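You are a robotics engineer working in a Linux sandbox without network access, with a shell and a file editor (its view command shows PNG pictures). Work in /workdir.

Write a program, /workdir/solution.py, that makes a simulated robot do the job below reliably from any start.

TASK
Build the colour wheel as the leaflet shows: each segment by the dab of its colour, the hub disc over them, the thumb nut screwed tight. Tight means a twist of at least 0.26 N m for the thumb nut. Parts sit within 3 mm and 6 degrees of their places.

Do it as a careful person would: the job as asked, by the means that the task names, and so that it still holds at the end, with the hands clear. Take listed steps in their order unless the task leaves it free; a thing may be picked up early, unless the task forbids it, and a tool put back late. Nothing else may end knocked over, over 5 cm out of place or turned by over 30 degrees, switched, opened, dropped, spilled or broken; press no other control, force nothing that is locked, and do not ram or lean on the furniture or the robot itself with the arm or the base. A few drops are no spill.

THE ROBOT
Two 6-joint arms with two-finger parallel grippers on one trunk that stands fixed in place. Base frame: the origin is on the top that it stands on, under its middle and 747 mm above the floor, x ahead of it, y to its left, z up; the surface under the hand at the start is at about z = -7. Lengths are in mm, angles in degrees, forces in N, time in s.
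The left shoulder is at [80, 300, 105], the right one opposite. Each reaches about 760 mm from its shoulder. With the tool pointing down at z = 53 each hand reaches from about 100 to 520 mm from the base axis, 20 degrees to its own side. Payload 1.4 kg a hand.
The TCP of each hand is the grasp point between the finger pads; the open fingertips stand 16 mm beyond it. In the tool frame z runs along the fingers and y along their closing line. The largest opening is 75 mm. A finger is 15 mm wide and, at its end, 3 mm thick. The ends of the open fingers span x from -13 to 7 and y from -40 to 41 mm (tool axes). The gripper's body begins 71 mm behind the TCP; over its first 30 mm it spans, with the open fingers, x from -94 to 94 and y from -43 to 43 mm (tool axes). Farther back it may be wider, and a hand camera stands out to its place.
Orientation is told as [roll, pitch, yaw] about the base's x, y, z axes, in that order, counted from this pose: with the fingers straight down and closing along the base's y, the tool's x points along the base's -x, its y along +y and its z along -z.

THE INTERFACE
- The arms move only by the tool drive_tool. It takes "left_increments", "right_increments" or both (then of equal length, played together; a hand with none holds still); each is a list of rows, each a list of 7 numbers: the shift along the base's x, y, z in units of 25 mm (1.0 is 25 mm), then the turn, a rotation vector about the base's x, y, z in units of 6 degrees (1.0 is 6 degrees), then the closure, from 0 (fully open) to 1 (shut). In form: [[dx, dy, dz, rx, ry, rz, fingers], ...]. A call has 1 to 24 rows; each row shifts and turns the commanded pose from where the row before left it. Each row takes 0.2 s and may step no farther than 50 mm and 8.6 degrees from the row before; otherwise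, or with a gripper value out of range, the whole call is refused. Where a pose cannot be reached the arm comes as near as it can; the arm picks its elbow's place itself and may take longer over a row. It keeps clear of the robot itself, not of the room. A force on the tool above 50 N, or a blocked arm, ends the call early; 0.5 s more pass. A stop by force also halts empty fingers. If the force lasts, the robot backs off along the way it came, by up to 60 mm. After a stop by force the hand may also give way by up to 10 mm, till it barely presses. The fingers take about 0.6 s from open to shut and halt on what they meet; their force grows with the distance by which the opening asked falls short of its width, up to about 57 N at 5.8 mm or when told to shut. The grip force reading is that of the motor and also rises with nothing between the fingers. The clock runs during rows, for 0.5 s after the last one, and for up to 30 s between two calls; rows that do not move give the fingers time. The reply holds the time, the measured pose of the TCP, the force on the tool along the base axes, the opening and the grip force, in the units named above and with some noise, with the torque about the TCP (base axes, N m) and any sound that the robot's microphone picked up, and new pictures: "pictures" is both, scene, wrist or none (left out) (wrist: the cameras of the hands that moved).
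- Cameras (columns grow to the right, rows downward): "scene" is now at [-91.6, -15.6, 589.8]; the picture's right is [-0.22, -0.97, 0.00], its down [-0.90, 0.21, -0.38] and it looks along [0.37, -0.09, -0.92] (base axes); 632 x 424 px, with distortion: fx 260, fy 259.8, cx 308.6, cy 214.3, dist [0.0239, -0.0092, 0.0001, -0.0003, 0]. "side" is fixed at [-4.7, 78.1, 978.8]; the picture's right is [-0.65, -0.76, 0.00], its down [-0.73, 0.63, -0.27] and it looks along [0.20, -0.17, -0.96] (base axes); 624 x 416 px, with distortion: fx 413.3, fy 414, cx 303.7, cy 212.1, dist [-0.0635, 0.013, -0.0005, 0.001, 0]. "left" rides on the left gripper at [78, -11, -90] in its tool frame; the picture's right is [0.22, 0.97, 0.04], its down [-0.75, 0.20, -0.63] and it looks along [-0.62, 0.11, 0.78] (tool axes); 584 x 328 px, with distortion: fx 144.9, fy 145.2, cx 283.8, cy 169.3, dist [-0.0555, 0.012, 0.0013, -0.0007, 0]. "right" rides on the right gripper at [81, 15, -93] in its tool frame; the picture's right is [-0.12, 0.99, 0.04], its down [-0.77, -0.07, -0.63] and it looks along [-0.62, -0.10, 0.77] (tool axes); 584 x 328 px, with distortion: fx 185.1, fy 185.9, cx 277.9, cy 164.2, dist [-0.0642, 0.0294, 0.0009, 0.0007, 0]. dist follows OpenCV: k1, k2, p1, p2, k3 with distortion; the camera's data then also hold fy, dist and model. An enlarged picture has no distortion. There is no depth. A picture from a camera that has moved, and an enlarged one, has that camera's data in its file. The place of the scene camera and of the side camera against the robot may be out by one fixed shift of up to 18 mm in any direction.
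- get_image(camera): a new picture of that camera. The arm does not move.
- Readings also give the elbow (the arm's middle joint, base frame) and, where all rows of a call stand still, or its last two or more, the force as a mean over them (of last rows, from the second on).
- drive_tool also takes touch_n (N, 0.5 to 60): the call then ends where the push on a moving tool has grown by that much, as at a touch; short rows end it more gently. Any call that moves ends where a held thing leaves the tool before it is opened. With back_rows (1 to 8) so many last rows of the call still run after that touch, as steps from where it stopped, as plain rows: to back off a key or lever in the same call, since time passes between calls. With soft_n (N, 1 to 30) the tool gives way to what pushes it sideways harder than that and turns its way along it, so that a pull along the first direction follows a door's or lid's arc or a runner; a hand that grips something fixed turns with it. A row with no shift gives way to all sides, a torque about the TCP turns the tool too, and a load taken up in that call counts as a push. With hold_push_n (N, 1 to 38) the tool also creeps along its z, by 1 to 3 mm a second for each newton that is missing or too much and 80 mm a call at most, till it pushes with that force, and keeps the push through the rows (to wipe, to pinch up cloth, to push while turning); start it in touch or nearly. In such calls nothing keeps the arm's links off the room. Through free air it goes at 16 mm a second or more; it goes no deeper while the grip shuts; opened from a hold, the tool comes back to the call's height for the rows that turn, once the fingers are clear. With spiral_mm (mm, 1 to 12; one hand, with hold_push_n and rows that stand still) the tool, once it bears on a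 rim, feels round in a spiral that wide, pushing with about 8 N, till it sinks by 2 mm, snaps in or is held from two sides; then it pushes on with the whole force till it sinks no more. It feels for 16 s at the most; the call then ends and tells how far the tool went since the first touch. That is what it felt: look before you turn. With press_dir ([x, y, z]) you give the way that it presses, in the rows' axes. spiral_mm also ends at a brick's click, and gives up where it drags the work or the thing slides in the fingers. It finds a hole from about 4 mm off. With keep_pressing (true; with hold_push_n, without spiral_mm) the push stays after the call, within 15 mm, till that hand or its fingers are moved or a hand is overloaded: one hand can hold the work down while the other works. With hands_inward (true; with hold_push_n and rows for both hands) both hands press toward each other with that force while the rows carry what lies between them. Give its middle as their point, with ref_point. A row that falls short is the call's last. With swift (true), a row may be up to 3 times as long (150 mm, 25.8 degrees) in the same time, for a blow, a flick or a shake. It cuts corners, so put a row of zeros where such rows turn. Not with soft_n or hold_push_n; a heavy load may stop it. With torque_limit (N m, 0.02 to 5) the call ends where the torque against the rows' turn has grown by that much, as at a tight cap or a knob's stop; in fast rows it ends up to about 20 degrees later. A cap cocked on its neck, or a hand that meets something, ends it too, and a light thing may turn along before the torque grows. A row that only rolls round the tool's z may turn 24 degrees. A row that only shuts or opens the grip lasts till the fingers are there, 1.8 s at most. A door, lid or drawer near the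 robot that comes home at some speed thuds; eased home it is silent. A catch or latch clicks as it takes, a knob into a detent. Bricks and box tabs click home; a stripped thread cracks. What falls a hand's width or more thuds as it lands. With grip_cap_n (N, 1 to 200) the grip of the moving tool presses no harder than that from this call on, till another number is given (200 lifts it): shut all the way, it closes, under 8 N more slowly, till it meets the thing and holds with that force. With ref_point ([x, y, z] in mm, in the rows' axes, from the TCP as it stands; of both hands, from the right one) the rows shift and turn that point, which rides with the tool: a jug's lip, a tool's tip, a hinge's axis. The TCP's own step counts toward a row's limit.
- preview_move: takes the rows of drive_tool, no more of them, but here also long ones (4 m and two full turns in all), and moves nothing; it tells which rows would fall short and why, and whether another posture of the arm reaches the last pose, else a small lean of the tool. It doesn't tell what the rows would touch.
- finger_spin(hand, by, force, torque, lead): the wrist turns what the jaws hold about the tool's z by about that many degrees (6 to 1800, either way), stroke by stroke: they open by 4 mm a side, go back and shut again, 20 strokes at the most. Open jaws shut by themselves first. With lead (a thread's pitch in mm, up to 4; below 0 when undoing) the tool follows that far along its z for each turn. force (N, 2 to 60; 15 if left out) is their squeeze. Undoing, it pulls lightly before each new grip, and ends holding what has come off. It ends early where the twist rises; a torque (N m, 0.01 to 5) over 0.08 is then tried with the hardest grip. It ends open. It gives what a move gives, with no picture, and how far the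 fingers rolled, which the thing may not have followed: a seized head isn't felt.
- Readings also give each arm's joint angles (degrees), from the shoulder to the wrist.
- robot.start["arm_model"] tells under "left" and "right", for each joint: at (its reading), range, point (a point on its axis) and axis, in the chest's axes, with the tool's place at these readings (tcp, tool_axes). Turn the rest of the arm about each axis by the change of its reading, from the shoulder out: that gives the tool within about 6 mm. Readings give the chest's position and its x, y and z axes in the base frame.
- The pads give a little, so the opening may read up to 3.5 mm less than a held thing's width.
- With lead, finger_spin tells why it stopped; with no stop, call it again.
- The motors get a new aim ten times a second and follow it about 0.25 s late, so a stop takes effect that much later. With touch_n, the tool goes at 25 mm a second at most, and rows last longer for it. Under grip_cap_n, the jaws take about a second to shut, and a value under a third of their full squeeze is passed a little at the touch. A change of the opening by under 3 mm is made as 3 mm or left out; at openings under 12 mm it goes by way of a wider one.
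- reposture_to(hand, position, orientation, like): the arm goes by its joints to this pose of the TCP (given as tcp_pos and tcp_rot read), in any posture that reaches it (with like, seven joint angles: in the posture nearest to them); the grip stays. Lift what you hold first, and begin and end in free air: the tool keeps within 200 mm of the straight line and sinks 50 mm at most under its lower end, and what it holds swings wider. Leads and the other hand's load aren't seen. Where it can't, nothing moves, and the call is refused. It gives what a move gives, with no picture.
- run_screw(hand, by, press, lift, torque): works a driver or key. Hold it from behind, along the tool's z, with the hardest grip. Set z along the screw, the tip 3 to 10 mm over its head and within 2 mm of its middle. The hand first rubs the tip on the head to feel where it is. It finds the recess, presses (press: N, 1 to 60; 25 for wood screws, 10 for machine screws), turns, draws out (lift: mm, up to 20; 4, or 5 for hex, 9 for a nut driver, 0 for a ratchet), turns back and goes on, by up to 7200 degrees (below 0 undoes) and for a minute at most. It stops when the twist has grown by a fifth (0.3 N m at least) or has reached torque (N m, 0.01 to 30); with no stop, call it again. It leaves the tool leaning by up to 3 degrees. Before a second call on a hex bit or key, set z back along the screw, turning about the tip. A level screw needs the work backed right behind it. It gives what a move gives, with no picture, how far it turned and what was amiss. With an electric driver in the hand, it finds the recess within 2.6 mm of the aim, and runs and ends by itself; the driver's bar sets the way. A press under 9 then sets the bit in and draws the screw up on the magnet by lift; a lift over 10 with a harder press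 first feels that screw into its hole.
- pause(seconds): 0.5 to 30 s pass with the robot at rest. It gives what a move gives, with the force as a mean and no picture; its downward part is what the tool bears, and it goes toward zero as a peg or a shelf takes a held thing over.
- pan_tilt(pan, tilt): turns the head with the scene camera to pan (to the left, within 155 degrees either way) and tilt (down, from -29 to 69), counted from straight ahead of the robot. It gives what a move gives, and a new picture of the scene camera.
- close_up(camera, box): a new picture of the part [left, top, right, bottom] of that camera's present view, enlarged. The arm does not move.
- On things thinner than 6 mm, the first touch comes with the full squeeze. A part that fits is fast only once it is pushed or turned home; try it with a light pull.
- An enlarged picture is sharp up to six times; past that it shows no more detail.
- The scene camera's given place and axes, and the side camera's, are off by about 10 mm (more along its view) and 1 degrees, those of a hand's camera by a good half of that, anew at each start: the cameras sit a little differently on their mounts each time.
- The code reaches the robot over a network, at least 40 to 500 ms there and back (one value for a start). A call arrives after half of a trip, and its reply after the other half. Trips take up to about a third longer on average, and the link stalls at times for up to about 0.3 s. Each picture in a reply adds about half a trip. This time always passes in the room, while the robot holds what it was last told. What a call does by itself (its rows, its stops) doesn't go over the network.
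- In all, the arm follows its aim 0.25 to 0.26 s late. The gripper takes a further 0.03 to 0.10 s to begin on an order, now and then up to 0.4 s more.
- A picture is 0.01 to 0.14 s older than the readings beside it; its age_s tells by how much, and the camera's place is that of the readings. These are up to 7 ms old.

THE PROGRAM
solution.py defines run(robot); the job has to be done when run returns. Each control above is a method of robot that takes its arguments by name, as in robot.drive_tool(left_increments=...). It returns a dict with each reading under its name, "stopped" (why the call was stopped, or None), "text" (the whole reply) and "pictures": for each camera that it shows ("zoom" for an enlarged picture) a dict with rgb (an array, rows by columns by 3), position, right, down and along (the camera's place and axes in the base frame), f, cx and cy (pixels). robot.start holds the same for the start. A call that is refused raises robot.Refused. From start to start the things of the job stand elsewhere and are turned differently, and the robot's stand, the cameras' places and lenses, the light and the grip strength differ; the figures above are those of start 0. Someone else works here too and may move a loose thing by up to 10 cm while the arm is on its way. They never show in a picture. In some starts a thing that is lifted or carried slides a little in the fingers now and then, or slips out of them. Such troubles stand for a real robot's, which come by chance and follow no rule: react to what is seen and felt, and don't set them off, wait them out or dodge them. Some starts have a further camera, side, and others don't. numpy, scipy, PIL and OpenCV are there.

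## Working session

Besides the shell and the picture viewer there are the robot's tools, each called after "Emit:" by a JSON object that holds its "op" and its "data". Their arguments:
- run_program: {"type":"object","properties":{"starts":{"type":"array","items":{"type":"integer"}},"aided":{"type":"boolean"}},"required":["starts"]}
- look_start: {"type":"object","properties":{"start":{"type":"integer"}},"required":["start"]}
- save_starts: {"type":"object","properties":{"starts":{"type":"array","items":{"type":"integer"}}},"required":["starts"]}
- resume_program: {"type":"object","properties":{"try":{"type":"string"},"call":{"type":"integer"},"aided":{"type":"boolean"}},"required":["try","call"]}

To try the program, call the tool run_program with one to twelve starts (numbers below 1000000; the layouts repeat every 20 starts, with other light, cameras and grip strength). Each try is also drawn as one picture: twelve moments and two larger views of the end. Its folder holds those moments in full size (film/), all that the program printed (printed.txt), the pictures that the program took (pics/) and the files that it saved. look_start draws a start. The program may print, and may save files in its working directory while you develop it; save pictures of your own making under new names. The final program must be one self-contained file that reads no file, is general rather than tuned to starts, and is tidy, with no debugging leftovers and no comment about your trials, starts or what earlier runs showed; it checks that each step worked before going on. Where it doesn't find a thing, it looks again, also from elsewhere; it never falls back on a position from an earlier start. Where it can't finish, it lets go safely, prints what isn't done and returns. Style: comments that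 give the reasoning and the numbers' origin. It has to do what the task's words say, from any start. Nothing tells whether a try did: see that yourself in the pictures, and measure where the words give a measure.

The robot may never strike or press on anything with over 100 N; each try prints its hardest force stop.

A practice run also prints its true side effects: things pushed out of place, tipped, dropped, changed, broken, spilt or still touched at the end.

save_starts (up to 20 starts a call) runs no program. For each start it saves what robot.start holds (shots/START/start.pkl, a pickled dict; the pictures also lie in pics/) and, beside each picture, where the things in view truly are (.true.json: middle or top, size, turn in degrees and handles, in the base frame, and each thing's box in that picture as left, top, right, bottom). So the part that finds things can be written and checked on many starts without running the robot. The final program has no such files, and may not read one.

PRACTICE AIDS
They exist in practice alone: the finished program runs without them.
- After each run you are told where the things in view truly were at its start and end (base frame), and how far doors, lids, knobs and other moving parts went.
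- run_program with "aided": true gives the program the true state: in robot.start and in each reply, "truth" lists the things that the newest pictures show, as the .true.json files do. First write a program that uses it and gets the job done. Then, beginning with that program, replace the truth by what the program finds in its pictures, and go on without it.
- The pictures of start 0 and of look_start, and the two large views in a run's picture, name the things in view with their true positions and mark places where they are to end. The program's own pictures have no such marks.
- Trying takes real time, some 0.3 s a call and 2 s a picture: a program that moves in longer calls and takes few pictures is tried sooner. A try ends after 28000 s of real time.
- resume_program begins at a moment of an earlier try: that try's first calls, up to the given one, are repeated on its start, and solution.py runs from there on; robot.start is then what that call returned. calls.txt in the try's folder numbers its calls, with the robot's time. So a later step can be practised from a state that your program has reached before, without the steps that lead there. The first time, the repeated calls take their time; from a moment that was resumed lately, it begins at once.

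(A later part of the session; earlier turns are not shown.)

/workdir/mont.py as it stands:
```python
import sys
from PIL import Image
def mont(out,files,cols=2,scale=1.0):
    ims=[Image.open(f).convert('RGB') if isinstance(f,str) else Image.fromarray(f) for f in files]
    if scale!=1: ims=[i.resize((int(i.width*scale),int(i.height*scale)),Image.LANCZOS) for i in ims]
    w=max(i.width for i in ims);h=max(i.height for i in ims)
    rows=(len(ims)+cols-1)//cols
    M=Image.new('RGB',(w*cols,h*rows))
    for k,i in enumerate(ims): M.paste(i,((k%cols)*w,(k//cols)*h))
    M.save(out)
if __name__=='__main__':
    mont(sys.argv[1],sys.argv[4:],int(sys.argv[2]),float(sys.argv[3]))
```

Emit:
{"op": "run_program", "data": {"starts": [0], "aided": true}}

```text
start 0: the program ran to its end; ended at 79 s after 69 calls; force stops 0; side effects: none; picture: runs/004_start0/film.png
truly, at the start (base frame, mm): red segment middle [231.0, 219.0, 28.0], turned -137.0 degrees; orange segment middle [205.0, -246.0, 28.0], turned 78.0 degrees; yellow segment middle [295.0, 146.0, 28.0], turned -172.0 degrees; green segment middle [192.0, 118.0, 28.0], turned 90.0 degrees; blue segment middle [240.0, -341.0, 28.0], turned 9.0 degrees; purple segment middle [335.0, -204.0, 28.0], turned 84.0 degrees; hub disc middle [332.0, 210.0, 24.0], turned -104.0 degrees; thumb nut middle [373.0, -279.0, 23.0], turned 117.0 degrees; colour wheel leaflet middle [549.0, -89.0, 116.0], turned -82.0 degrees; colour wheel work board middle [267.0, -52.0, 10.0], turned -86.0 degrees; colour wheel frame middle [238.0, -54.0, 38.0], turned -86.0 degrees; round wax brush middle [37.0, -496.0, 72.0], turned 108.0 degrees
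truly, at the end (base frame, mm): red segment middle [231.0, 219.0, 28.0], turned -137.0 degrees; orange segment middle [205.0, -246.0, 28.0], turned 78.0 degrees; yellow segment middle [295.0, 146.0, 28.0], turned -172.0 degrees; green segment middle [192.0, 118.0, 28.0], turned 90.0 degrees; blue segment middle [240.0, -341.0, 28.0], turned 9.0 degrees; purple segment middle [335.0, -204.0, 28.0], turned 84.0 degrees; hub disc middle [332.0, 210.0, 24.0], turned -104.0 degrees; thumb nut middle [373.0, -279.0, 23.0], turned 117.0 degrees; colour wheel frame middle [238.0, -54.0, 38.0], turned -86.0 degrees; colour wheel work board middle [267.0, -52.0, 10.0], turned -86.0 degrees; round wax brush middle [37.0, -496.0, 72.0], turned 108.0 degrees; colour wheel leaflet middle [549.0, -89.0, 116.0], turned -82.0 degrees
 -0.6, -70.2] [0.8, 0.2, 1.2] [63.5, 29.6, 0.0, 70.4, 79.4, 90.0, -6.7] None
step left [238. -54. 110.] [  0.   0. -60.] err [-12.2  33.9  -1.7] [0.1, -0.5, -70.2] [-0.9, 1.9, 0.0] [63.4, 29.6, 0.0, 71.0, 79.0, 90.0, -6.7] None
step left [238. -54. 108.] [  0.   0. -60.] err [-12.7  34.2  -1.8] [0.1, -0.3, -70.2] [-0.2, -0.6, 0.4] [63.5, 29.6, 0.0, 71.5, 78.6, 90.0, -6.7] None
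step left [238. -54. 106.] [  0.   0. -60.] err [-12.3  33.9  -1.4] [0.1, -0.4, -70.2] [0.4, 0.1, 0.8] [63.5, 29.6, 0.0, 71.8, 78.2, 90.0, -6.7] None
step left [238. -54. 104.] [  0.   0. -60.] err [-11.9  34.   -1.4] [0.1, -0.5, -70.1] [1.6, -2.8, 1.6] [63.4, 29.5, 0.0, 72.4, 77.6, 90.0, -6.7] None
step left [238. -54. 102.] [  0.   0. -60.] err [-13.2  34.3  -1.8] [0.1, -0.2, -70.2] [0.5, 0.0, 0.2] [63.5, 29.6, 0.0, 72.9, 77.3, 90.0, -6.7] None
step left [238. -54. 100.] [  0.   0. -60.] err [-12.5  34.1  -1.2] [0.1, -0.3, -70.2] [-0.6, -0.4, 0.9] [63.5, 29.6, 0.0, 73.1, 77.0, 90.0, -6.7] None
 left [192. 118. 100.] [  0.   0. -30.] err [-13.6  35.1  -3.8] [0.1, 0.0, -40.3] [0.9, -0.4, 0.1] [49.1, -8.3, 0.0, 118.9, 69.5, 90.1, 8.8] None
green segment left [192. 118.  75.] [  0.   0. -30.] err [-13.6  34.7  -2.5] [0.1, -0.4, -40.4] [-0.1, 0.7, -0.1] [49.3, -7.8, 0.0, 123.8, 63.6, 90.1, 8.9] None
 left [295. 146. 100.] [  0.   0. -30.] err [-10.9  35.   -4.1] [0.6, -1.0, -40.2] [-0.9, 0.5, -0.7] [30.0, 4.7, 0.0, 106.2, 68.0, 90.4, -10.2] None
yellow segment left [295. 146.  75.] [  0.   0. -30.] err [-12.1  35.1  -2.6] [0.5, -0.4, -40.3] [-0.5, -0.1, 0.1] [30.1, 5.9, 0.0, 110.3, 63.3, 90.4, -10.1] None
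 left [332. 210. 100.] [  0.   0. -30.] err [-11.3  35.   -3.5] [0.8, -0.7, -40.2] [-0.1, 0.2, -1.3] [16.1, 6.8, 0.0, 103.7, 68.4, 90.5, -24.1] None
hub disc left [332. 210.  75.] [  0.   0. -30.] err [-12.1  35.2  -1.9] [0.6, -0.2, -40.2] [0.2, -0.2, 0.2] [16.1, 7.9, 0.0, 108.0, 63.6, 90.5, -24.1] None
 right [ 373. -279.  100.] [ 0.  0. 10.] err [ 0.5 -1.2 -0.8] [0.3, 0.4, 9.6] [0.8, -0.6, 0.4] [4.2, 19.5, 0.0, 87.6, 73.4, 89.7, -5.3] None
thumb nut right [ 373. -279.   75.] [ 0.  0. 10.] err [ 0.3 -0.6  1.9] [0.3, 0.0, 9.7] [0.2, 0.5, -0.5] [4.3, 19.5, 0.0, 92.6, 67.9, 89.7, -5.3] None
 right [ 205. -246.  100.] [ 0.  0. 10.] err [2.4 0.4 0.1] [0.3, -0.2, 10.1] [1.2, -0.1, -0.1] [17.8, -15.9, 0.0, 123.8, 71.8, 89.8, 7.8] None
orange segment right [ 205. -246.   75.] [ 0.  0. 10.] err [-0.3  0.4  2.3] [0.2, 0.0, 10.1] [-0.4, -0.9, 1.5] [18.1, -15.7, 0.0, 128.9, 66.7, 89.8, 8.0] None
```

```bash
cd /workdir; ls runs/004_start0; head -c 9000 runs/004_start0/printed.txt | cut -c1-200
```

```text
calls.txt
film
film.png
log.pkl
pics
printed.txt
solution.py
zero left [400.3 296.1 101.5] [-0.4  0.5 -0. ] err [0. 0. 0.] [-0.4, 0.5, 0.0] [0.5, 1.1, 0.7] [0.5, 25.6, 0.0, 78.5, 76.4, 89.6, 0.4] None
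clock: 1.0
left_tcp_pos: [400.3, 296.1, 101.5]
left_tcp_rot: [-0.4, 0.5, 0.0]
left_force: [0.5, 1.1, 0.7]
left_mean force: [0.13, 0.08, 0.03]
left_wrist_torque: [0.02, 0.02, 0.01]
left_opening: 75.2
left_grip_force: 0.1
left_joint angles: [0.5, 25.6, 0.0, 78.5, 76.4, 89.6, 0.4]
left_elbow: [194.0, 299.2, 343.0]
right_tcp_pos: [398.2, -295.8, 118.2]
right_tcp_rot: [0.4, 1.9, -0.1]
right_force: [-0.1, 0.5, 0.3]
right_mean force: [0.39, 0.37, 0.18]
right_wrist_torque: [0.0, 0.03, 0.01]
right_opening: 75.2
right_grip_force: 0.2
right_joint angles: [0.4, 26.7, 0.0, 73.5, 81.8, 89.6, 0.5]
right_elbow: [197.8, -299.0, 341.0]
left joints allow a turn about the tool's z of: [120.0, -120.0]
chest position: [-0.0, -0.0, 105.1]
chest axes: [[1.0, 0.0, 0.0], [0.0, 1.0, 0.0], [0.0, 0.0, 1.0]]
head pan, tilt: [-12.8, 67.5]
zero left [400.3 296.1 101.5] [-0.4  0.5 -0. ] err [0. 0. 0.] [-0.4, 0.5, 0.0] [-0.7, -0.4, -0.1] [0.5, 25.6, 0.0, 78.5, 76.4, 89.6, 0.4] None
 left [300. 200. 130.] [0. 0. 0.] err [-1.6  0.  -0.5] [-0.2, 0.7, -0.2] [0.9, -0.6, 0.6] [19.3, 6.5, 0.0, 96.8, 77.3, 89.6, 19.0] None
view left [238. -54. 130.] [  0.   0. -60.] err [10.   7.6 -1. ] [-0.4, -3.8, -55.2] [-0.9, 2.0, -1.4] [60.9, 35.9, 0.0, 55.7, 84.5, 90.0, 5.7] None
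view left [238. -54.  95.] [  0.   0. -60.] err [ 2.1 20.6 -3.2] [0.0, 0.4, -55.5] [0.0, -2.0, 0.7] [60.9, 35.3, 0.0, 65.9, 79.2, 89.9, 5.5] None
view left [278. -54.  95.] [0. 0. 0.] err [ 2.7 20.2 -3. ] [0.3, 0.1, 4.1] [1.0, 0.3, 0.6] [51.4, 35.3, 0.0, 65.8, 79.1, 90.1, 55.5] None
view left [198. -54.  95.] [   0.    0. -120.] err [ 4.5 21.8 -2.3] [-0.5, 0.1, -115.2] [0.8, -1.6, -0.6] [71.5, 27.5, 0.0, 77.8, 75.2, 89.7, -43.7] None
view left [ 268. -104.  100.] [  0.   0. -60.] err [-6.2 17.1 -4. ] [0.6, -4.9, -70.3] [-1.8, 2.8, -1.4] [63.2, 46.9, 0.0, 44.5, 83.7, 89.9, -7.1] None
shut left [ 268. -104.  100.] [  0.   0. -60.] err [-7.5 18.6 -7.1] [0.5, -4.2, -70.2] [-0.4, -0.1, 0.4] [63.2, 47.1, 0.0, 44.9, 83.7, 90.0, -6.9] None
shut left [ 268. -104.  100.] [  0.   0. -60.] err [-6.5 17.6 -5.7] [0.6, -4.5, -70.2] [-0.3, 0.9, -0.7] [63.2, 47.1, 0.0, 44.6, 83.7, 90.0, -7.0] None
 left [238. -54. 100.] [  0.   0. -60.] err [-14.   34.2  -5.4] [0.0, 0.2, -70.3] [0.5, -1.8, -0.9] [63.7, 30.0, 0.0, 73.5, 76.7, 90.1, -6.6] None
step left [240. -54. 100.] [  0.   0. -60.] err [-15.6  34.6  -5.6] [0.0, 0.3, -70.4] [-0.9, 2.0, -1.9] [63.6, 30.0, 0.0, 73.6, 76.7, 90.1, -6.7] None
step left [242. -54. 100.] [  0.   0. -60.] err [-15.   34.7  -4.8] [0.1, 0.0, -70.2] [-0.1, -0.6, -0.3] [63.3, 29.9, 0.0, 73.4, 76.7, 90.1, -7.0] None
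step left [244. -54. 100.] [  0.   0. -60.] err [-14.7  33.9  -3.1] [0.1, -0.4, -70.2] [1.2, -2.6, 0.9] [63.0, 29.9, 0.0, 73.0, 76.6, 90.1, -7.1] None
step left [246. -54. 100.] [  0.   0. -60.] err [-13.9  33.8  -3.5] [0.1, -0.6, -70.0] [-0.8, 1.0, 0.6] [62.7, 30.1, 0.0, 72.8, 76.5, 90.1, -7.4] None
step left [248. -54. 100.] [  0.   0. -60.] err [-13.8  33.5  -2.5] [0.1, -0.7, -70.0] [-1.0, 0.3, 0.2] [62.4, 30.3, 0.0, 72.3, 76.7, 90.1, -7.6] None
step left [250. -54. 100.] [  0.   0. -60.] err [-14.   32.8  -3.2] [0.2, -0.7, -70.0] [-0.9, 2.7, -0.4] [62.2, 30.7, 0.0, 71.8, 76.8, 90.1, -7.8] None
step left [252. -54. 100.] [  0.   0. -60.] err [-13.6  32.6  -3.3] [0.2, -0.7, -70.1] [-1.0, 2.4, -1.7] [62.0, 31.0, 0.0, 71.4, 76.9, 90.1, -8.1] None
step left [254. -54. 100.] [  0.   0. -60.] err [-14.1  32.   -2.4] [0.2, -0.8, -70.1] [-0.9, 2.0, -0.5] [61.8, 31.2, 0.0, 70.8, 77.2, 90.1, -8.3] None
step left [252. -54. 100.] [  0.   0. -60.] err [-12.5  31.6  -2.2] [0.2, -0.9, -70.1] [-0.1, 0.1, 0.2] [61.9, 31.2, 0.0, 70.8, 77.1, 90.1, -8.2] None
step left [250. -54. 100.] [  0.   0. -60.] err [-12.1  32.2  -3.7] [0.1, -0.6, -70.3] [2.3, -3.8, 0.6] [62.1, 31.1, 0.0, 71.3, 77.0, 90.1, -8.2] None
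step left [248. -54. 100.] [  0.   0. -60.] err [-12.1  33.1  -4.7] [0.1, -0.2, -70.3] [-0.4, -1.0, 0.0] [62.2, 31.2, 0.0, 71.5, 77.2, 90.1, -8.0] None
step left [246. -54. 100.] [  0.   0. -60.] err [-11.9  32.8  -5. ] [0.1, -0.1, -70.3] [2.8, -3.7, 1.2] [62.5, 31.0, 0.0, 71.9, 77.0, 90.1, -7.8] None
step left [244. -54. 100.] [  0.   0. -60.] err [-12.5  34.4  -5.4] [0.0, 0.2, -70.3] [0.5, -1.4, 0.1] [62.7, 30.8, 0.0, 72.3, 77.1, 90.0, -7.6] None
step left [242. -54. 100.] [  0.   0. -60.] err [-12.1  35.3  -5. ] [0.0, 0.2, -70.3] [1.0, -0.6, 0.7] [62.9, 30.4, 0.0, 72.8, 77.0, 90.0, -7.4] None
step left [240. -54. 100.] [  0.   0. -60.] err [-12.4  35.2  -6.1] [0.0, 0.3, -70.3] [0.2, -2.1, -0.4] [63.1, 30.3, 0.0, 73.3, 76.8, 90.0, -7.1] None
step left [238. -54. 100.] [  0.   0. -60.] err [-12.   34.   -5.5] [0.0, 0.1, -70.3] [0.2, -1.1, 0.2] [63.4, 30.1, 0.0, 73.4, 76.7, 90.0, -6.8] None
step left [238. -52. 100.] [  0.   0. -60.] err [-11.9  34.2  -5.8] [0.0, 0.1, -70.2] [2.3, -3.9, 1.9] [63.3, 29.6, 0.0, 74.2, 76.3, 90.0, -6.9] None
step left [238. -50. 100.] [  0.   0. -60.] err [-13.2  33.7  -5.5] [0.0, 0.2, -70.2] [1.0, -0.2, 1.4] [63.3, 29.3, 0.0, 74.6, 76.3, 90.0, -6.9] None
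step left [238. -48. 100.] [  0.   0. -60.] err [-12.9  34.2  -5.1] [0.0, 0.2, -70.1] [1.3, -1.9, 1.1] [63.2, 28.8, 0.0, 75.3, 76.1, 90.0, -6.9] None
step left [238. -46. 100.] [  0.   0. -60.] err [-14.1  33.3  -5. ] [0.0, 0.2, -70.1] [0.9, -2.5, 1.4] [63.3, 28.3, 0.0, 76.1, 75.8, 90.0, -6.9] None
step left [238. -44. 100.] [  0.   0. -60.] err [-14.2  34.   -4.7] [0.0, 0.2, -70.1] [1.3, -1.2, 0.4] [63.0, 27.8, 0.0, 76.7, 75.7, 90.0, -7.0] None
step left [238. -42. 100.] [  0.   0. -60.] err [-14.7  33.4  -5.3] [0.0, 0.3, -70.0] [0.6, -1.2, -0.2] [63.0, 27.4, 0.0, 77.3, 75.5, 90.0, -7.0] None
step left [238. -40. 100.] [  0.   0. -60.] err [-13.5  33.9  -5.2] [0.0, 0.1, -70.0] [0.9, -2.1, 0.5] [62.7, 26.9, 0.0, 78.1, 75.1, 90.0, -7.3] None
step left [238. -38. 100.] [  0.   0. -60.] err [-14.4  33.8  -4.7] [0.0, 0.3, -70.0] [0.3, -0.7, 0.6] [62.7, 26.6, 0.0, 78.5, 75.2, 90.1, -7.3] None
step left [238. -40. 100.] [  0.   0. -60.] err [-14.8  35.7  -4.8] [0.0, 0.4, -70.0] [0.2, 0.6, 0.1] [62.7, 26.7, 0.0, 78.4, 75.3, 90.1, -7.3] None
step left [238. -42. 100.] [  0.   0. -60.] err [-14.   35.1  -2.9] [0.1, -0.2, -70.1] [-0.3, 1.9, -0.3] [62.8, 26.7, 0.0, 77.8, 75.3, 90.0, -7.3] None
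step left [238. -44. 100.] [  0.   0. -60.] err [-12.7  34.7  -3.2] [0.1, -0.4, -70.1] [-0.7, 0.7, 0.5] [62.8, 27.1, 0.0, 77.2, 75.2, 90.0, -7.3] None
step left [238. -46. 100.] [  0.   0. -60.] err [-12.2  33.6  -2.3] [0.1, -0.8, -70.2] [-1.1, 1.4, 0.3] [63.0, 27.5, 0.0, 76.5, 75.3, 90.0, -7.2] None
step left [238. -48. 100.] [  0.   0. -60.] err [-11.6  33.8  -2.5] [0.1, -0.7, -70.3] [-1.3, 3.2, -1.4] [63.0, 28.0, 0.0, 75.7, 75.6, 90.0, -7.2] None
step left [238. -50. 100.] [  0.   0. -60.] err [-11.7  34.3  -2.8] [0.1, -0.7, -70.3] [-0.5, 1.2, -0.7] [63.1, 28.3, 0.0, 75.4, 75.6, 90.0, -7.1] None
step left [238. -52. 100.] [  0.   0. -60.] err [-12.3  33.9  -2.7] [0.1, -0.8, -70.3] [0.1, 1.7, -0.3] [63.3, 28.7, 0.0, 74.7, 75.8, 90.0, -6.9] None
step left [238. -54. 100.] [  0.   0. -60.] err [-12.6  33.2  -2.5] [0.1, -0.8, -70.3] [-1.4, 1.5, -1.9] [63.5, 29.3, 0.0, 73.8, 76.2, 90.0, -6.7] None
step left [238. -54. 102.] [  0.   0. -60.] err [-12.1  33.4  -2.7] [0.1, -0.8, -70.3] [-0.6, 1.2, -0.5] [63.5, 29.3, 0.0, 73.4, 76.5, 90.0, -6.8] None
step left [238. -54. 104.] [  0.   0. -60.] err [-11.9  33.4  -3.2] [0.1, -0.8, -70.3] [-0.5, 0.8, -0.4] [63.5, 29.3, 0.0, 73.0, 76.9, 90.0, -6.8] None
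step left [238. -54. 106.] [  0.   0. -60.] err [-12.2  33.7  -3.6] [0.1, -0.8, -70.3] [-0.9, 1.7, -0.4] [63.5, 29.3, 0.0, 72.7, 77.3, 90.0, -6.8] None
step left [238. -54. 108.] [  0.   0. -60.] err [-12.4  33.9  -4. ] [0.1, -0.7, -70.3] [0.2, 0.7, -0.5] [63.5, 29.3, 0.0, 72.3, 77.7, 90.0, -6.8] None
step left [238. -54. 110.] [  0.   0. -60.] err [-11.9  33.9  -3.2] [0.1, -0.7, -70.2] [-0.1, 0.9, -1.1] [63.4, 29.3, 0.0, 71.6, 78.4, 90.0, -6.8] None
step left [238. -54. 112.] [  0.   0. -60.] err [-12.   33.8  -3.2] [0.1, -0.7, -70.2] [-1.1, 3.0, -1.9] [63.4, 29.4, 0.0, 71.0, 78.9, 90.0, -6.8] None
step left [238. -54. 114.] [  0.   0. -60.] err [-12.6  33.7  -3.5] [0.1, -0.7, -70.3] [-1.2, 0.5, -0.5] [63.5, 29.4, 0.0, 70.7, 79.2, 90.0, -6.7] None
step left [238. -54. 116.] [  0.   0. -60.] err [-12.1  33.7  -3. ] [0.1, -0.7, -70.2] [-1.3, 2.6, -0.6] [63.4, 29.4, 0.0, 70.0, 79.8, 90.0, -6.8] None
step left [238. -54. 114.] [  0.   0. -60.] err [-11.   33.3  -1.9] [0.1, -0.9, -70.1] [1.5, -1.6, 1.8] [63.3, 29.4, 0.0, 70.2, 79.5, 90.0, -6.8] None
step left [238. -54. 112.] [  0.   0. -60.] err [-12.2  33.3  -1.6] [0.1, -0.6, -70.2] [0.8, 0.2, 1.2] [63.5, 29.6, 0.0, 70.4, 79.4, 90.0, -6.7] None
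step left [238. -54. 110.] [  0.   0. -60.] err [-12.2  33.9  -1.7] [0.1, -0.5, -70.2] [-0.9, 1.9, 0.0] [63.4, 29.6, 0.0, 71.0, 79.0, 90.0, -6.7] None
step left [238. -54. 108.] [  0.   0. -60.] err [-12.7  34.2  -1.8] [0.1, -
```

```bash
cd /workdir; cat > v2.py <<'E'
import pickle,numpy as np
from mont import mont
st,L=pickle.load(open('runs/004_start0/log.pkl','rb'))
for i in (3,7):
    print([l for l in L[i]['r']['text'].split('\n') if not l.startswith(('right','chest'))]); print(L[i]['r'].keys())
ims=[l['r']['pictures'][l['hand']]['rgb'] for l in L if l['r']['pictures']]
mont('/tmp/a.png',ims,3)
E
python3 v2.py
```

```text
['clock: 6.5', 'left_tcp_pos: [248.0, -46.4, 129.0]', 'left_tcp_rot: [-0.4, -3.8, -55.2]', 'left_force: [-0.9, 2.0, -1.4]', 'left_wrist_torque: [-0.16, -0.08, 0.01]', 'left_opening: 75.2', 'left_grip_force: 0.1', 'left_joint angles: [60.9, 35.9, 0.0, 55.7, 84.5, 90.0, 5.7]', 'left_elbow: [144.9, 147.1, 319.1]', 'left hand out of reach, approached as far as the arm can: row 9 (row 9: joint 4 at its end (1 is at the shoulder); short by 20.0 mm and 4.0 degrees)', "left joints allow a turn about the tool's z of: [130.0, -110.0]", 'head pan, tilt: [-12.8, 67.5]']
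dict_keys(['stopped', 'text', 'clock', 'left_tcp_pos', 'left_tcp_rot', 'left_force', 'left_wrist_torque', 'left_opening', 'left_grip_force', 'left_joint angles', 'left_elbow', 'left hand out of reach, approached as far as the arm can', 'right_tcp_pos', 'right_tcp_rot', 'right_force', 'right_wrist_torque', 'right_opening', 'right_grip_force', 'right_joint angles', 'right_elbow', "left joints allow a turn about the tool's z of", 'chest position', 'chest axes', 'head pan, tilt', 'truth', 'pictures'])
['clock: 16.5', 'left_tcp_pos: [261.8, -86.9, 96.0]', 'left_tcp_rot: [0.6, -4.9, -70.3]', 'left_force: [-1.8, 2.8, -1.4]', 'left_wrist_torque: [-0.17, -0.08, 0.01]', 'left_opening: 75.2', 'left_grip_force: 0.1', 'left_joint angles: [63.2, 46.9, 0.0, 44.5, 83.7, 89.9, -7.1]', 'left_elbow: [156.1, 110.0, 285.2]', 'left hand out of reach, approached as far as the arm can: row 7 (row 7: joint 4 at its end (1 is at the shoulder); short by 11.0 mm and 7.0 degrees)', "left joints allow a turn about the tool's z of: [110.0, -130.0]", 'head pan, tilt: [-12.8, 67.5]']
dict_keys(['stopped', 'text', 'clock', 'left_tcp_pos', 'left_tcp_rot', 'left_force', 'left_wrist_torque', 'left_opening', 'left_grip_force', 'left_joint angles', 'left_elbow', 'left hand out of reach, approached as far as the arm can', 'right_tcp_pos', 'right_tcp_rot', 'right_force', 'right_wrist_torque', 'right_opening', 'right_grip_force', 'right_joint angles', 'right_elbow', "left joints allow a turn about the tool's z of", 'chest position', 'chest axes', 'head pan, tilt', 'truth', 'pictures'])
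```

View /tmp/a.png

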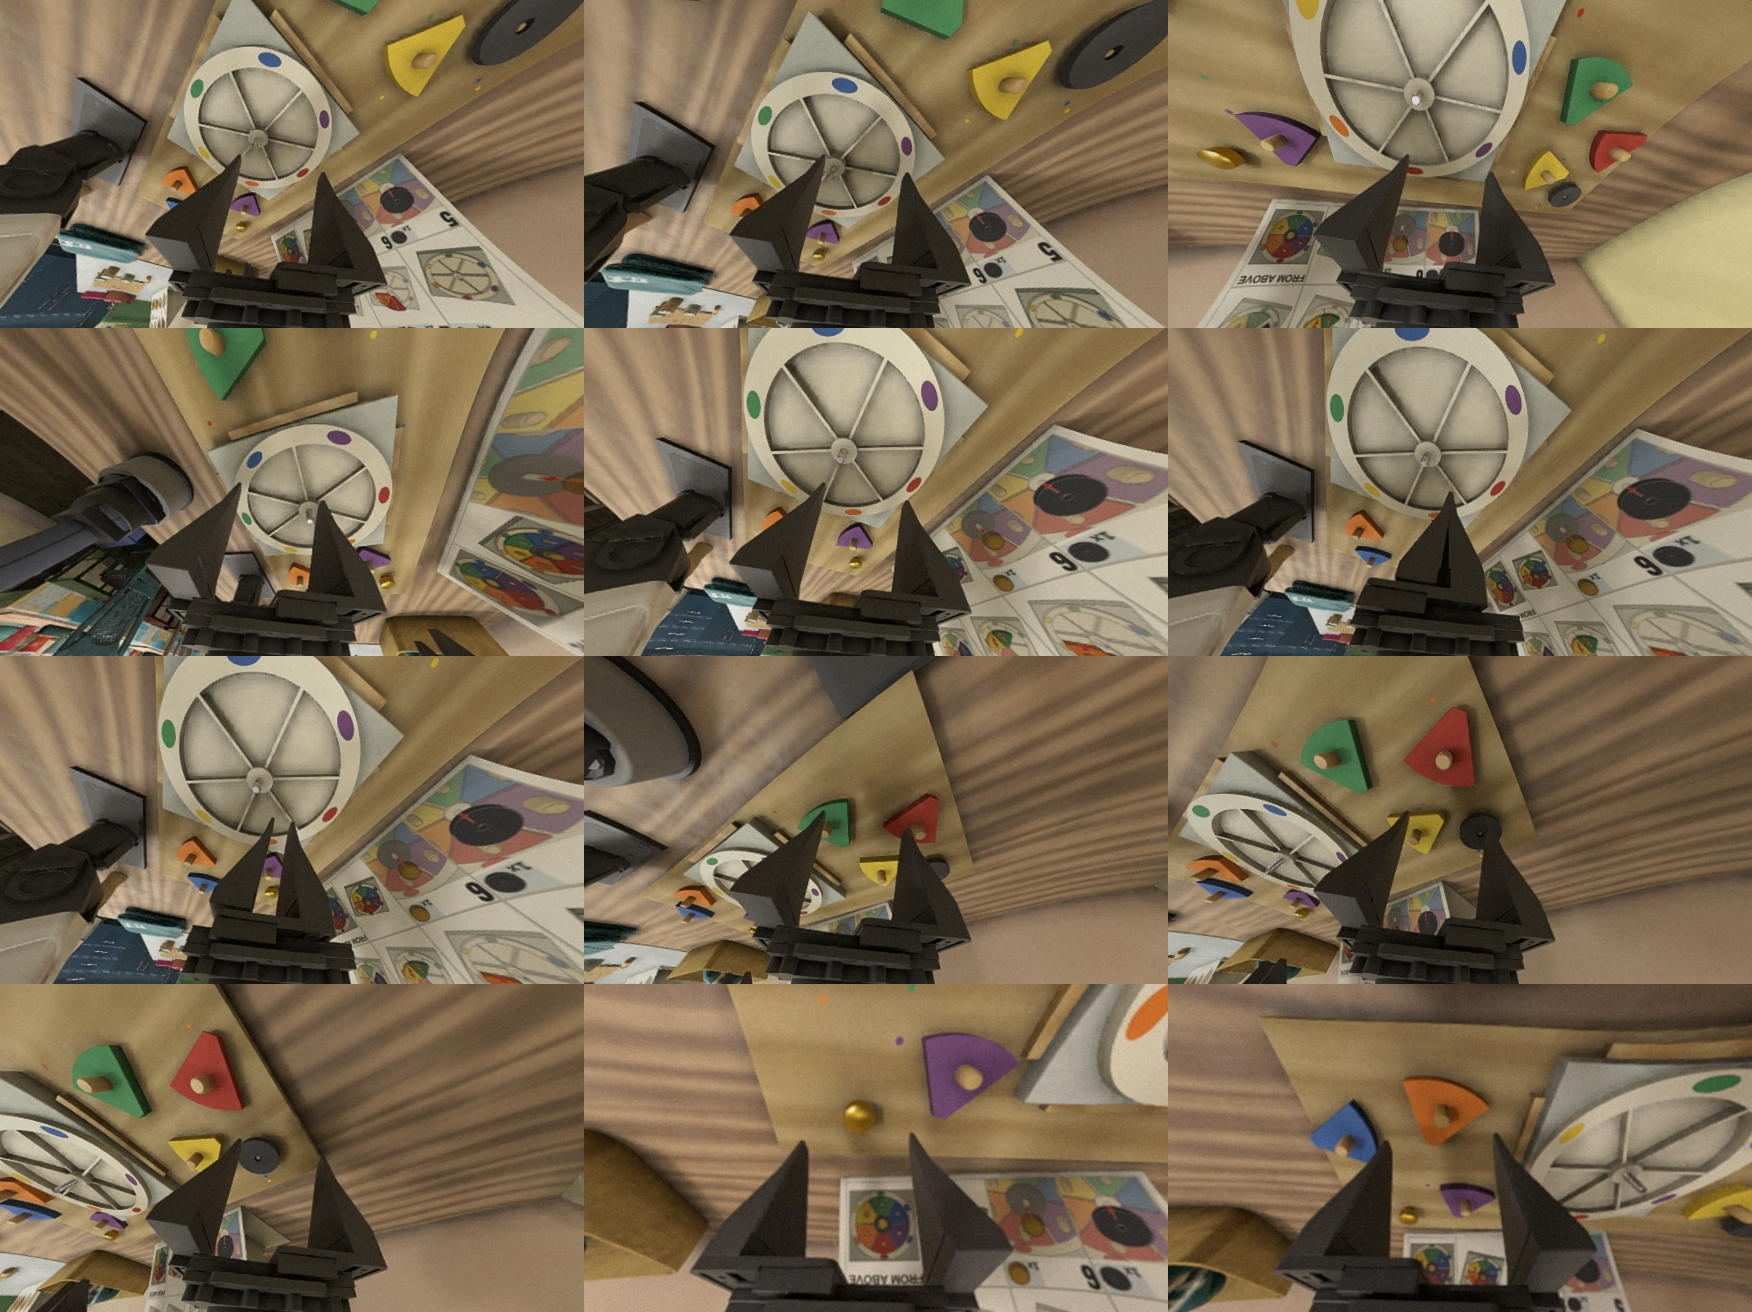

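```bash
cd /workdir; cat > solution.py <<'E'
import numpy as np, pickle
from scipy.spatial.transform import Rotation as Rot
LOG=[]
class H:
    def __init__(s,robot,name):
        s.r=robot;s.n=name;st=robot.start;s.last=st
        s.p=np.array(st[name+'_tcp_pos']);s.R=Rot.from_euler('xyz',st[name+'_tcp_rot'],degrees=True);s.g=0
    def rows(s,rows,tag='',**kw):
        rows=[[float(x) for x in r] for r in rows]
        r=s.r.drive_tool(**{s.n+'_increments':rows},**kw);s.last=r
        LOG.append(dict(hand=s.n,tag=tag,p=s.p,rpy=s.R.as_euler('xyz',degrees=True),r=r))
        print(tag,s.n,np.round(s.p,1),'err',np.round(np.array(r[s.n+'_tcp_pos'])-s.p,1),r[s.n+'_tcp_rot'],r[s.n+'_force'],r[s.n+'_joint angles'],r['stopped'],[v for k,v in r.items() if 'reach' in k])
        return r
    def go(s,p,rpy=None,g=None,still=1,tag='',**kw):
        p=np.array(p,float);R=s.R if rpy is None else Rot.from_euler('xyz',rpy,degrees=True)
        if g is not None: s.g=g
        d=p-s.p;w=(R*s.R.inv()).as_rotvec(degrees=True)
        n=int(max(1,np.ceil(np.linalg.norm(d)/30),np.ceil(np.linalg.norm(w)/8)))
        rows=[[*(d/n/25),*(w/n/6),s.g]]*n+[[0]*6+[s.g]]*still
        s.p=p;s.R=R
        return s.rows(rows,tag,**kw)
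    def zoom(s,P,rad,tag):
        c=s.last['pictures'][s.n]
        q=np.array([c['right'],c['down'],c['along']])@(np.array(P)-c['position'])
        u=c['cx']+c['f']*q[0]/q[2];v=c['cy']+c['f']*q[1]/q[2];h=min(163,c['f']*rad/q[2]);w=h*584/328
        u=np.clip(u,w,584-w);v=np.clip(v,h,328-h)
        r=s.r.close_up(camera=s.n,box=[int(u-w),int(v-h),int(u+w),int(v+h)])
        LOG.append(dict(hand=s.n,tag=tag,r=r,last=s.last))
def run(robot):
    T={t['name']:t for t in robot.start['truth']}
    F=np.array(T['colour wheel frame']['centre'])
    L=H(robot,'left')
    print(robot.preview_move(left_increments=[[.2,0,0,0,0,0,0]]*24)['text'])
    L.go([300,200,110],[0,0,0])
    for yaw,dx,dy,z in [(-60,0,0,95),(0,50,20,90),(-120,-40,0,90),(-60,-10,70,90),(-170,-50,0,90)]:
        L.go([F[0]+dx,F[1]+dy,z],[0,0,yaw],pictures='wrist',tag='view',still=3)
        L.zoom(F,105,'frame')
        L.zoom(F+[0,0,10],35,'hub')
    L.go([F[0],F[1]+10,90],[0,0,-60],g=0,still=4)
    for k in range(3): L.go(L.p,tag='zero',still=3)
    for ax in range(3):
        for sg in (1,-1):
            for k in range(6):
                d=np.zeros(3);d[ax]=.5*sg
                L.go(L.p+d,tag='step',still=0)
    rng=np.random.default_rng(0)
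    for k in range(10):
        d=rng.normal(size=3)*1.0;L.p=L.p+d
        pts=[d+np.array([1,.5,1.2])*a*(-1)**i for i,a in enumerate([2,1.6,1.2,.9,.6,.3,0])]
        inc=np.diff([np.zeros(3)]+pts,axis=0)
        L.rows([[*(x/25),0,0,0,0] for x in inc],tag='dither')
    for n in ['green segment','yellow segment','hub disc']:
        c=T[n]['centre']
        for yaw in (-70,30):
            L.go([c[0],c[1],80],[0,0,yaw],pictures='wrist',tag=n,still=3)
            L.zoom(c,55,n)
    for g in (0,.33,.62,.82,1):
        L.go(L.p,g=g,still=5,pictures='wrist',tag='fing')
        L.zoom(L.p,35,'fing')
    Rr=H(robot,'right')
    for n in ['thumb nut','orange segment']:
        c=T[n]['centre']
        Rr.go([c[0],c[1],75],[0,0,10],pictures='wrist',tag=n,still=3)
        Rr.zoom(c,50,n)
    c=T['thumb nut']['centre'];Rr.zoom(c,35,'thumb nut')
    Rr.zoom(F+[0,0,10],45,'hub')
    Rr.go([F[0],F[1],90],[0,0,50],pictures='wrist',tag='view',still=3)
    Rr.zoom(F,105,'frame')
    pickle.dump((robot.start,LOG),open('log.pkl','wb'))
E
```

```text
(no output)
```

Emit:
{"op": "run_program", "data": {"starts": [0], "aided": true}}

```text
start 0: the program ran to its end; ended at 128 s after 97 calls; force stops 0; side effects: none; picture: runs/005_start0/film.png
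truly, at the start (base frame, mm): red segment middle [231.0, 219.0, 28.0], turned -137.0 degrees; orange segment middle [205.0, -246.0, 28.0], turned 78.0 degrees; yellow segment middle [295.0, 146.0, 28.0], turned -172.0 degrees; green segment middle [192.0, 118.0, 28.0], turned 90.0 degrees; blue segment middle [240.0, -341.0, 28.0], turned 9.0 degrees; purple segment middle [335.0, -204.0, 28.0], turned 84.0 degrees; hub disc middle [332.0, 210.0, 24.0], turned -104.0 degrees; thumb nut middle [373.0, -279.0, 23.0], turned 117.0 degrees; colour wheel leaflet middle [549.0, -89.0, 116.0], turned -82.0 degrees; colour wheel work board middle [267.0, -52.0, 10.0], turned -86.0 degrees; colour wheel frame middle [238.0, -54.0, 38.0], turned -86.0 degrees; round wax brush middle [37.0, -496.0, 72.0], turned 108.0 degrees
truly, at the end (base frame, mm): red segment middle [231.0, 219.0, 28.0], turned -137.0 degrees; orange segment middle [205.0, -246.0, 28.0], turned 78.0 degrees; yellow segment middle [295.0, 146.0, 28.0], turned -172.0 degrees; green segment middle [192.0, 118.0, 28.0], turned 90.0 degrees; blue segment middle [240.0, -341.0, 28.0], turned 9.0 degrees; purple segment middle [335.0, -204.0, 28.0], turned 84.0 degrees; hub disc middle [332.0, 210.0, 24.0], turned -104.0 degrees; thumb nut middle [373.0, -279.0, 23.0], turned 117.0 degrees; colour wheel frame middle [238.0, -54.0, 38.0], turned -86.0 degrees; colour wheel work board middle [267.0, -52.0, 10.0], turned -86.0 degrees; colour wheel leaflet middle [549.0, -89.0, 116.0], turned -82.0 degrees
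0.0, 2.6] None []
dither left [235.6 -44.1  88.6] err [-1.2  1.7 -2.2] [0.0, 0.5, -60.2] [0.7, -0.6, -0.4] [62.7, 36.9, 0.0, 64.6, 79.0, 90.0, 2.5] None []
dither left [237.  -44.7  89. ] err [-1.3  1.4 -0.1] [0.0, 0.2, -60.2] [0.4, -0.9, 0.1] [62.6, 36.9, 0.0, 64.0, 79.4, 90.0, 2.4] None []
dither left [237.9 -44.6  88.3] err [-1.3  1.   1. ] [0.0, 0.0, -60.2] [0.0, 0.2, -0.2] [62.5, 36.9, 0.0, 63.8, 79.3, 90.0, 2.4] None []
dither left [237.  -45.1  88.5] err [-0.3  1.1  1.3] [0.0, -0.1, -60.2] [1.0, 0.1, -0.3] [62.5, 36.9, 0.0, 63.7, 79.4, 90.0, 2.4] None []
green segment left [192. 118.  80.] err [-1.9  2.5  2.6] [0.0, 0.5, -69.9] [0.1, -1.1, 0.3] [56.8, -0.4, 0.0, 114.8, 66.0, 90.1, -13.1] None []
green segment left [192. 118.  80.] err [0.1 0.6 1.3] [0.0, 0.1, 29.6] [0.5, 0.3, 0.9] [43.0, -7.5, 0.0, 121.6, 66.0, 89.9, 72.7] None []
yellow segment left [295. 146.  80.] err [-0.7  1.4  1. ] [0.2, -0.2, -70.0] [-2.0, 1.2, 0.4] [37.9, 10.1, 0.0, 103.6, 66.1, 90.1, -32.1] None []
yellow segment left [295. 146.  80.] err [-2.3  2.4  0.7] [0.3, 0.2, 29.7] [-0.2, 0.8, 0.0] [25.6, 7.4, 0.0, 106.9, 66.1, 90.1, 55.3] None []
hub disc left [332. 210.  80.] err [-2.2  1.   0.4] [-0.3, 0.3, -69.9] [1.2, -0.9, -0.1] [24.6, 10.2, 0.0, 103.7, 66.5, 90.0, -45.3] None []
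hub disc left [332. 210.  80.] err [-2.   1.4  0.5] [0.3, 0.1, 29.4] [-0.9, -0.7, -0.6] [12.4, 10.6, 0.0, 103.2, 66.5, 90.2, 41.8] None []
fing left [332. 210.  80.] err [-2.   1.4  0.5] [0.3, 0.1, 29.4] [1.3, -0.4, 0.0] [12.4, 10.6, 0.0, 103.2, 66.5, 90.2, 41.8] None []
fing left [332. 210.  80.] err [-2.5  1.3  0.8] [0.3, 0.1, 29.6] [0.8, 0.1, 0.1] [12.4, 10.4, 0.0, 103.4, 66.5, 90.2, 42.0] None []
fing left [332. 210.  80.] err [-2.4  1.7  0.3] [0.3, 0.1, 29.8] [0.7, 0.1, -0.1] [12.3, 10.4, 0.0, 103.5, 66.4, 90.2, 42.1] None []
fing left [332. 210.  80.] err [-2.5  1.5  0.4] [0.3, 0.1, 29.7] [0.6, 0.0, -0.4] [12.4, 10.4, 0.0, 103.5, 66.4, 90.2, 42.1] None []
fing left [332. 210.  80.] err [-2.5  1.7  0.4] [0.3, 0.1, 29.7] [0.5, -0.8, 0.7] [12.3, 10.4, 0.0, 103.5, 66.4, 90.2, 42.0] None []
thumb nut right [ 373. -279.   75.] err [ 0.1 -1.  -0.5] [0.3, 0.5, 9.6] [1.5, -0.4, -0.4] [4.3, 20.0, 0.0, 92.5, 67.9, 89.7, -5.4] None []
orange segment right [ 205. -246.   75.] err [1.6 0.9 0.6] [0.3, -0.2, 10.1] [0.9, 0.1, 0.5] [18.0, -15.3, 0.0, 129.0, 66.0, 89.8, 7.9] None []
view right [238. -54.  90.] err [ 0.5  0.2 -0.4] [0.0, -0.4, 49.3] [-0.8, -0.5, 0.2] [53.4, 16.6, 0.0, 93.4, 69.5, 90.0, 4.1] None []
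```

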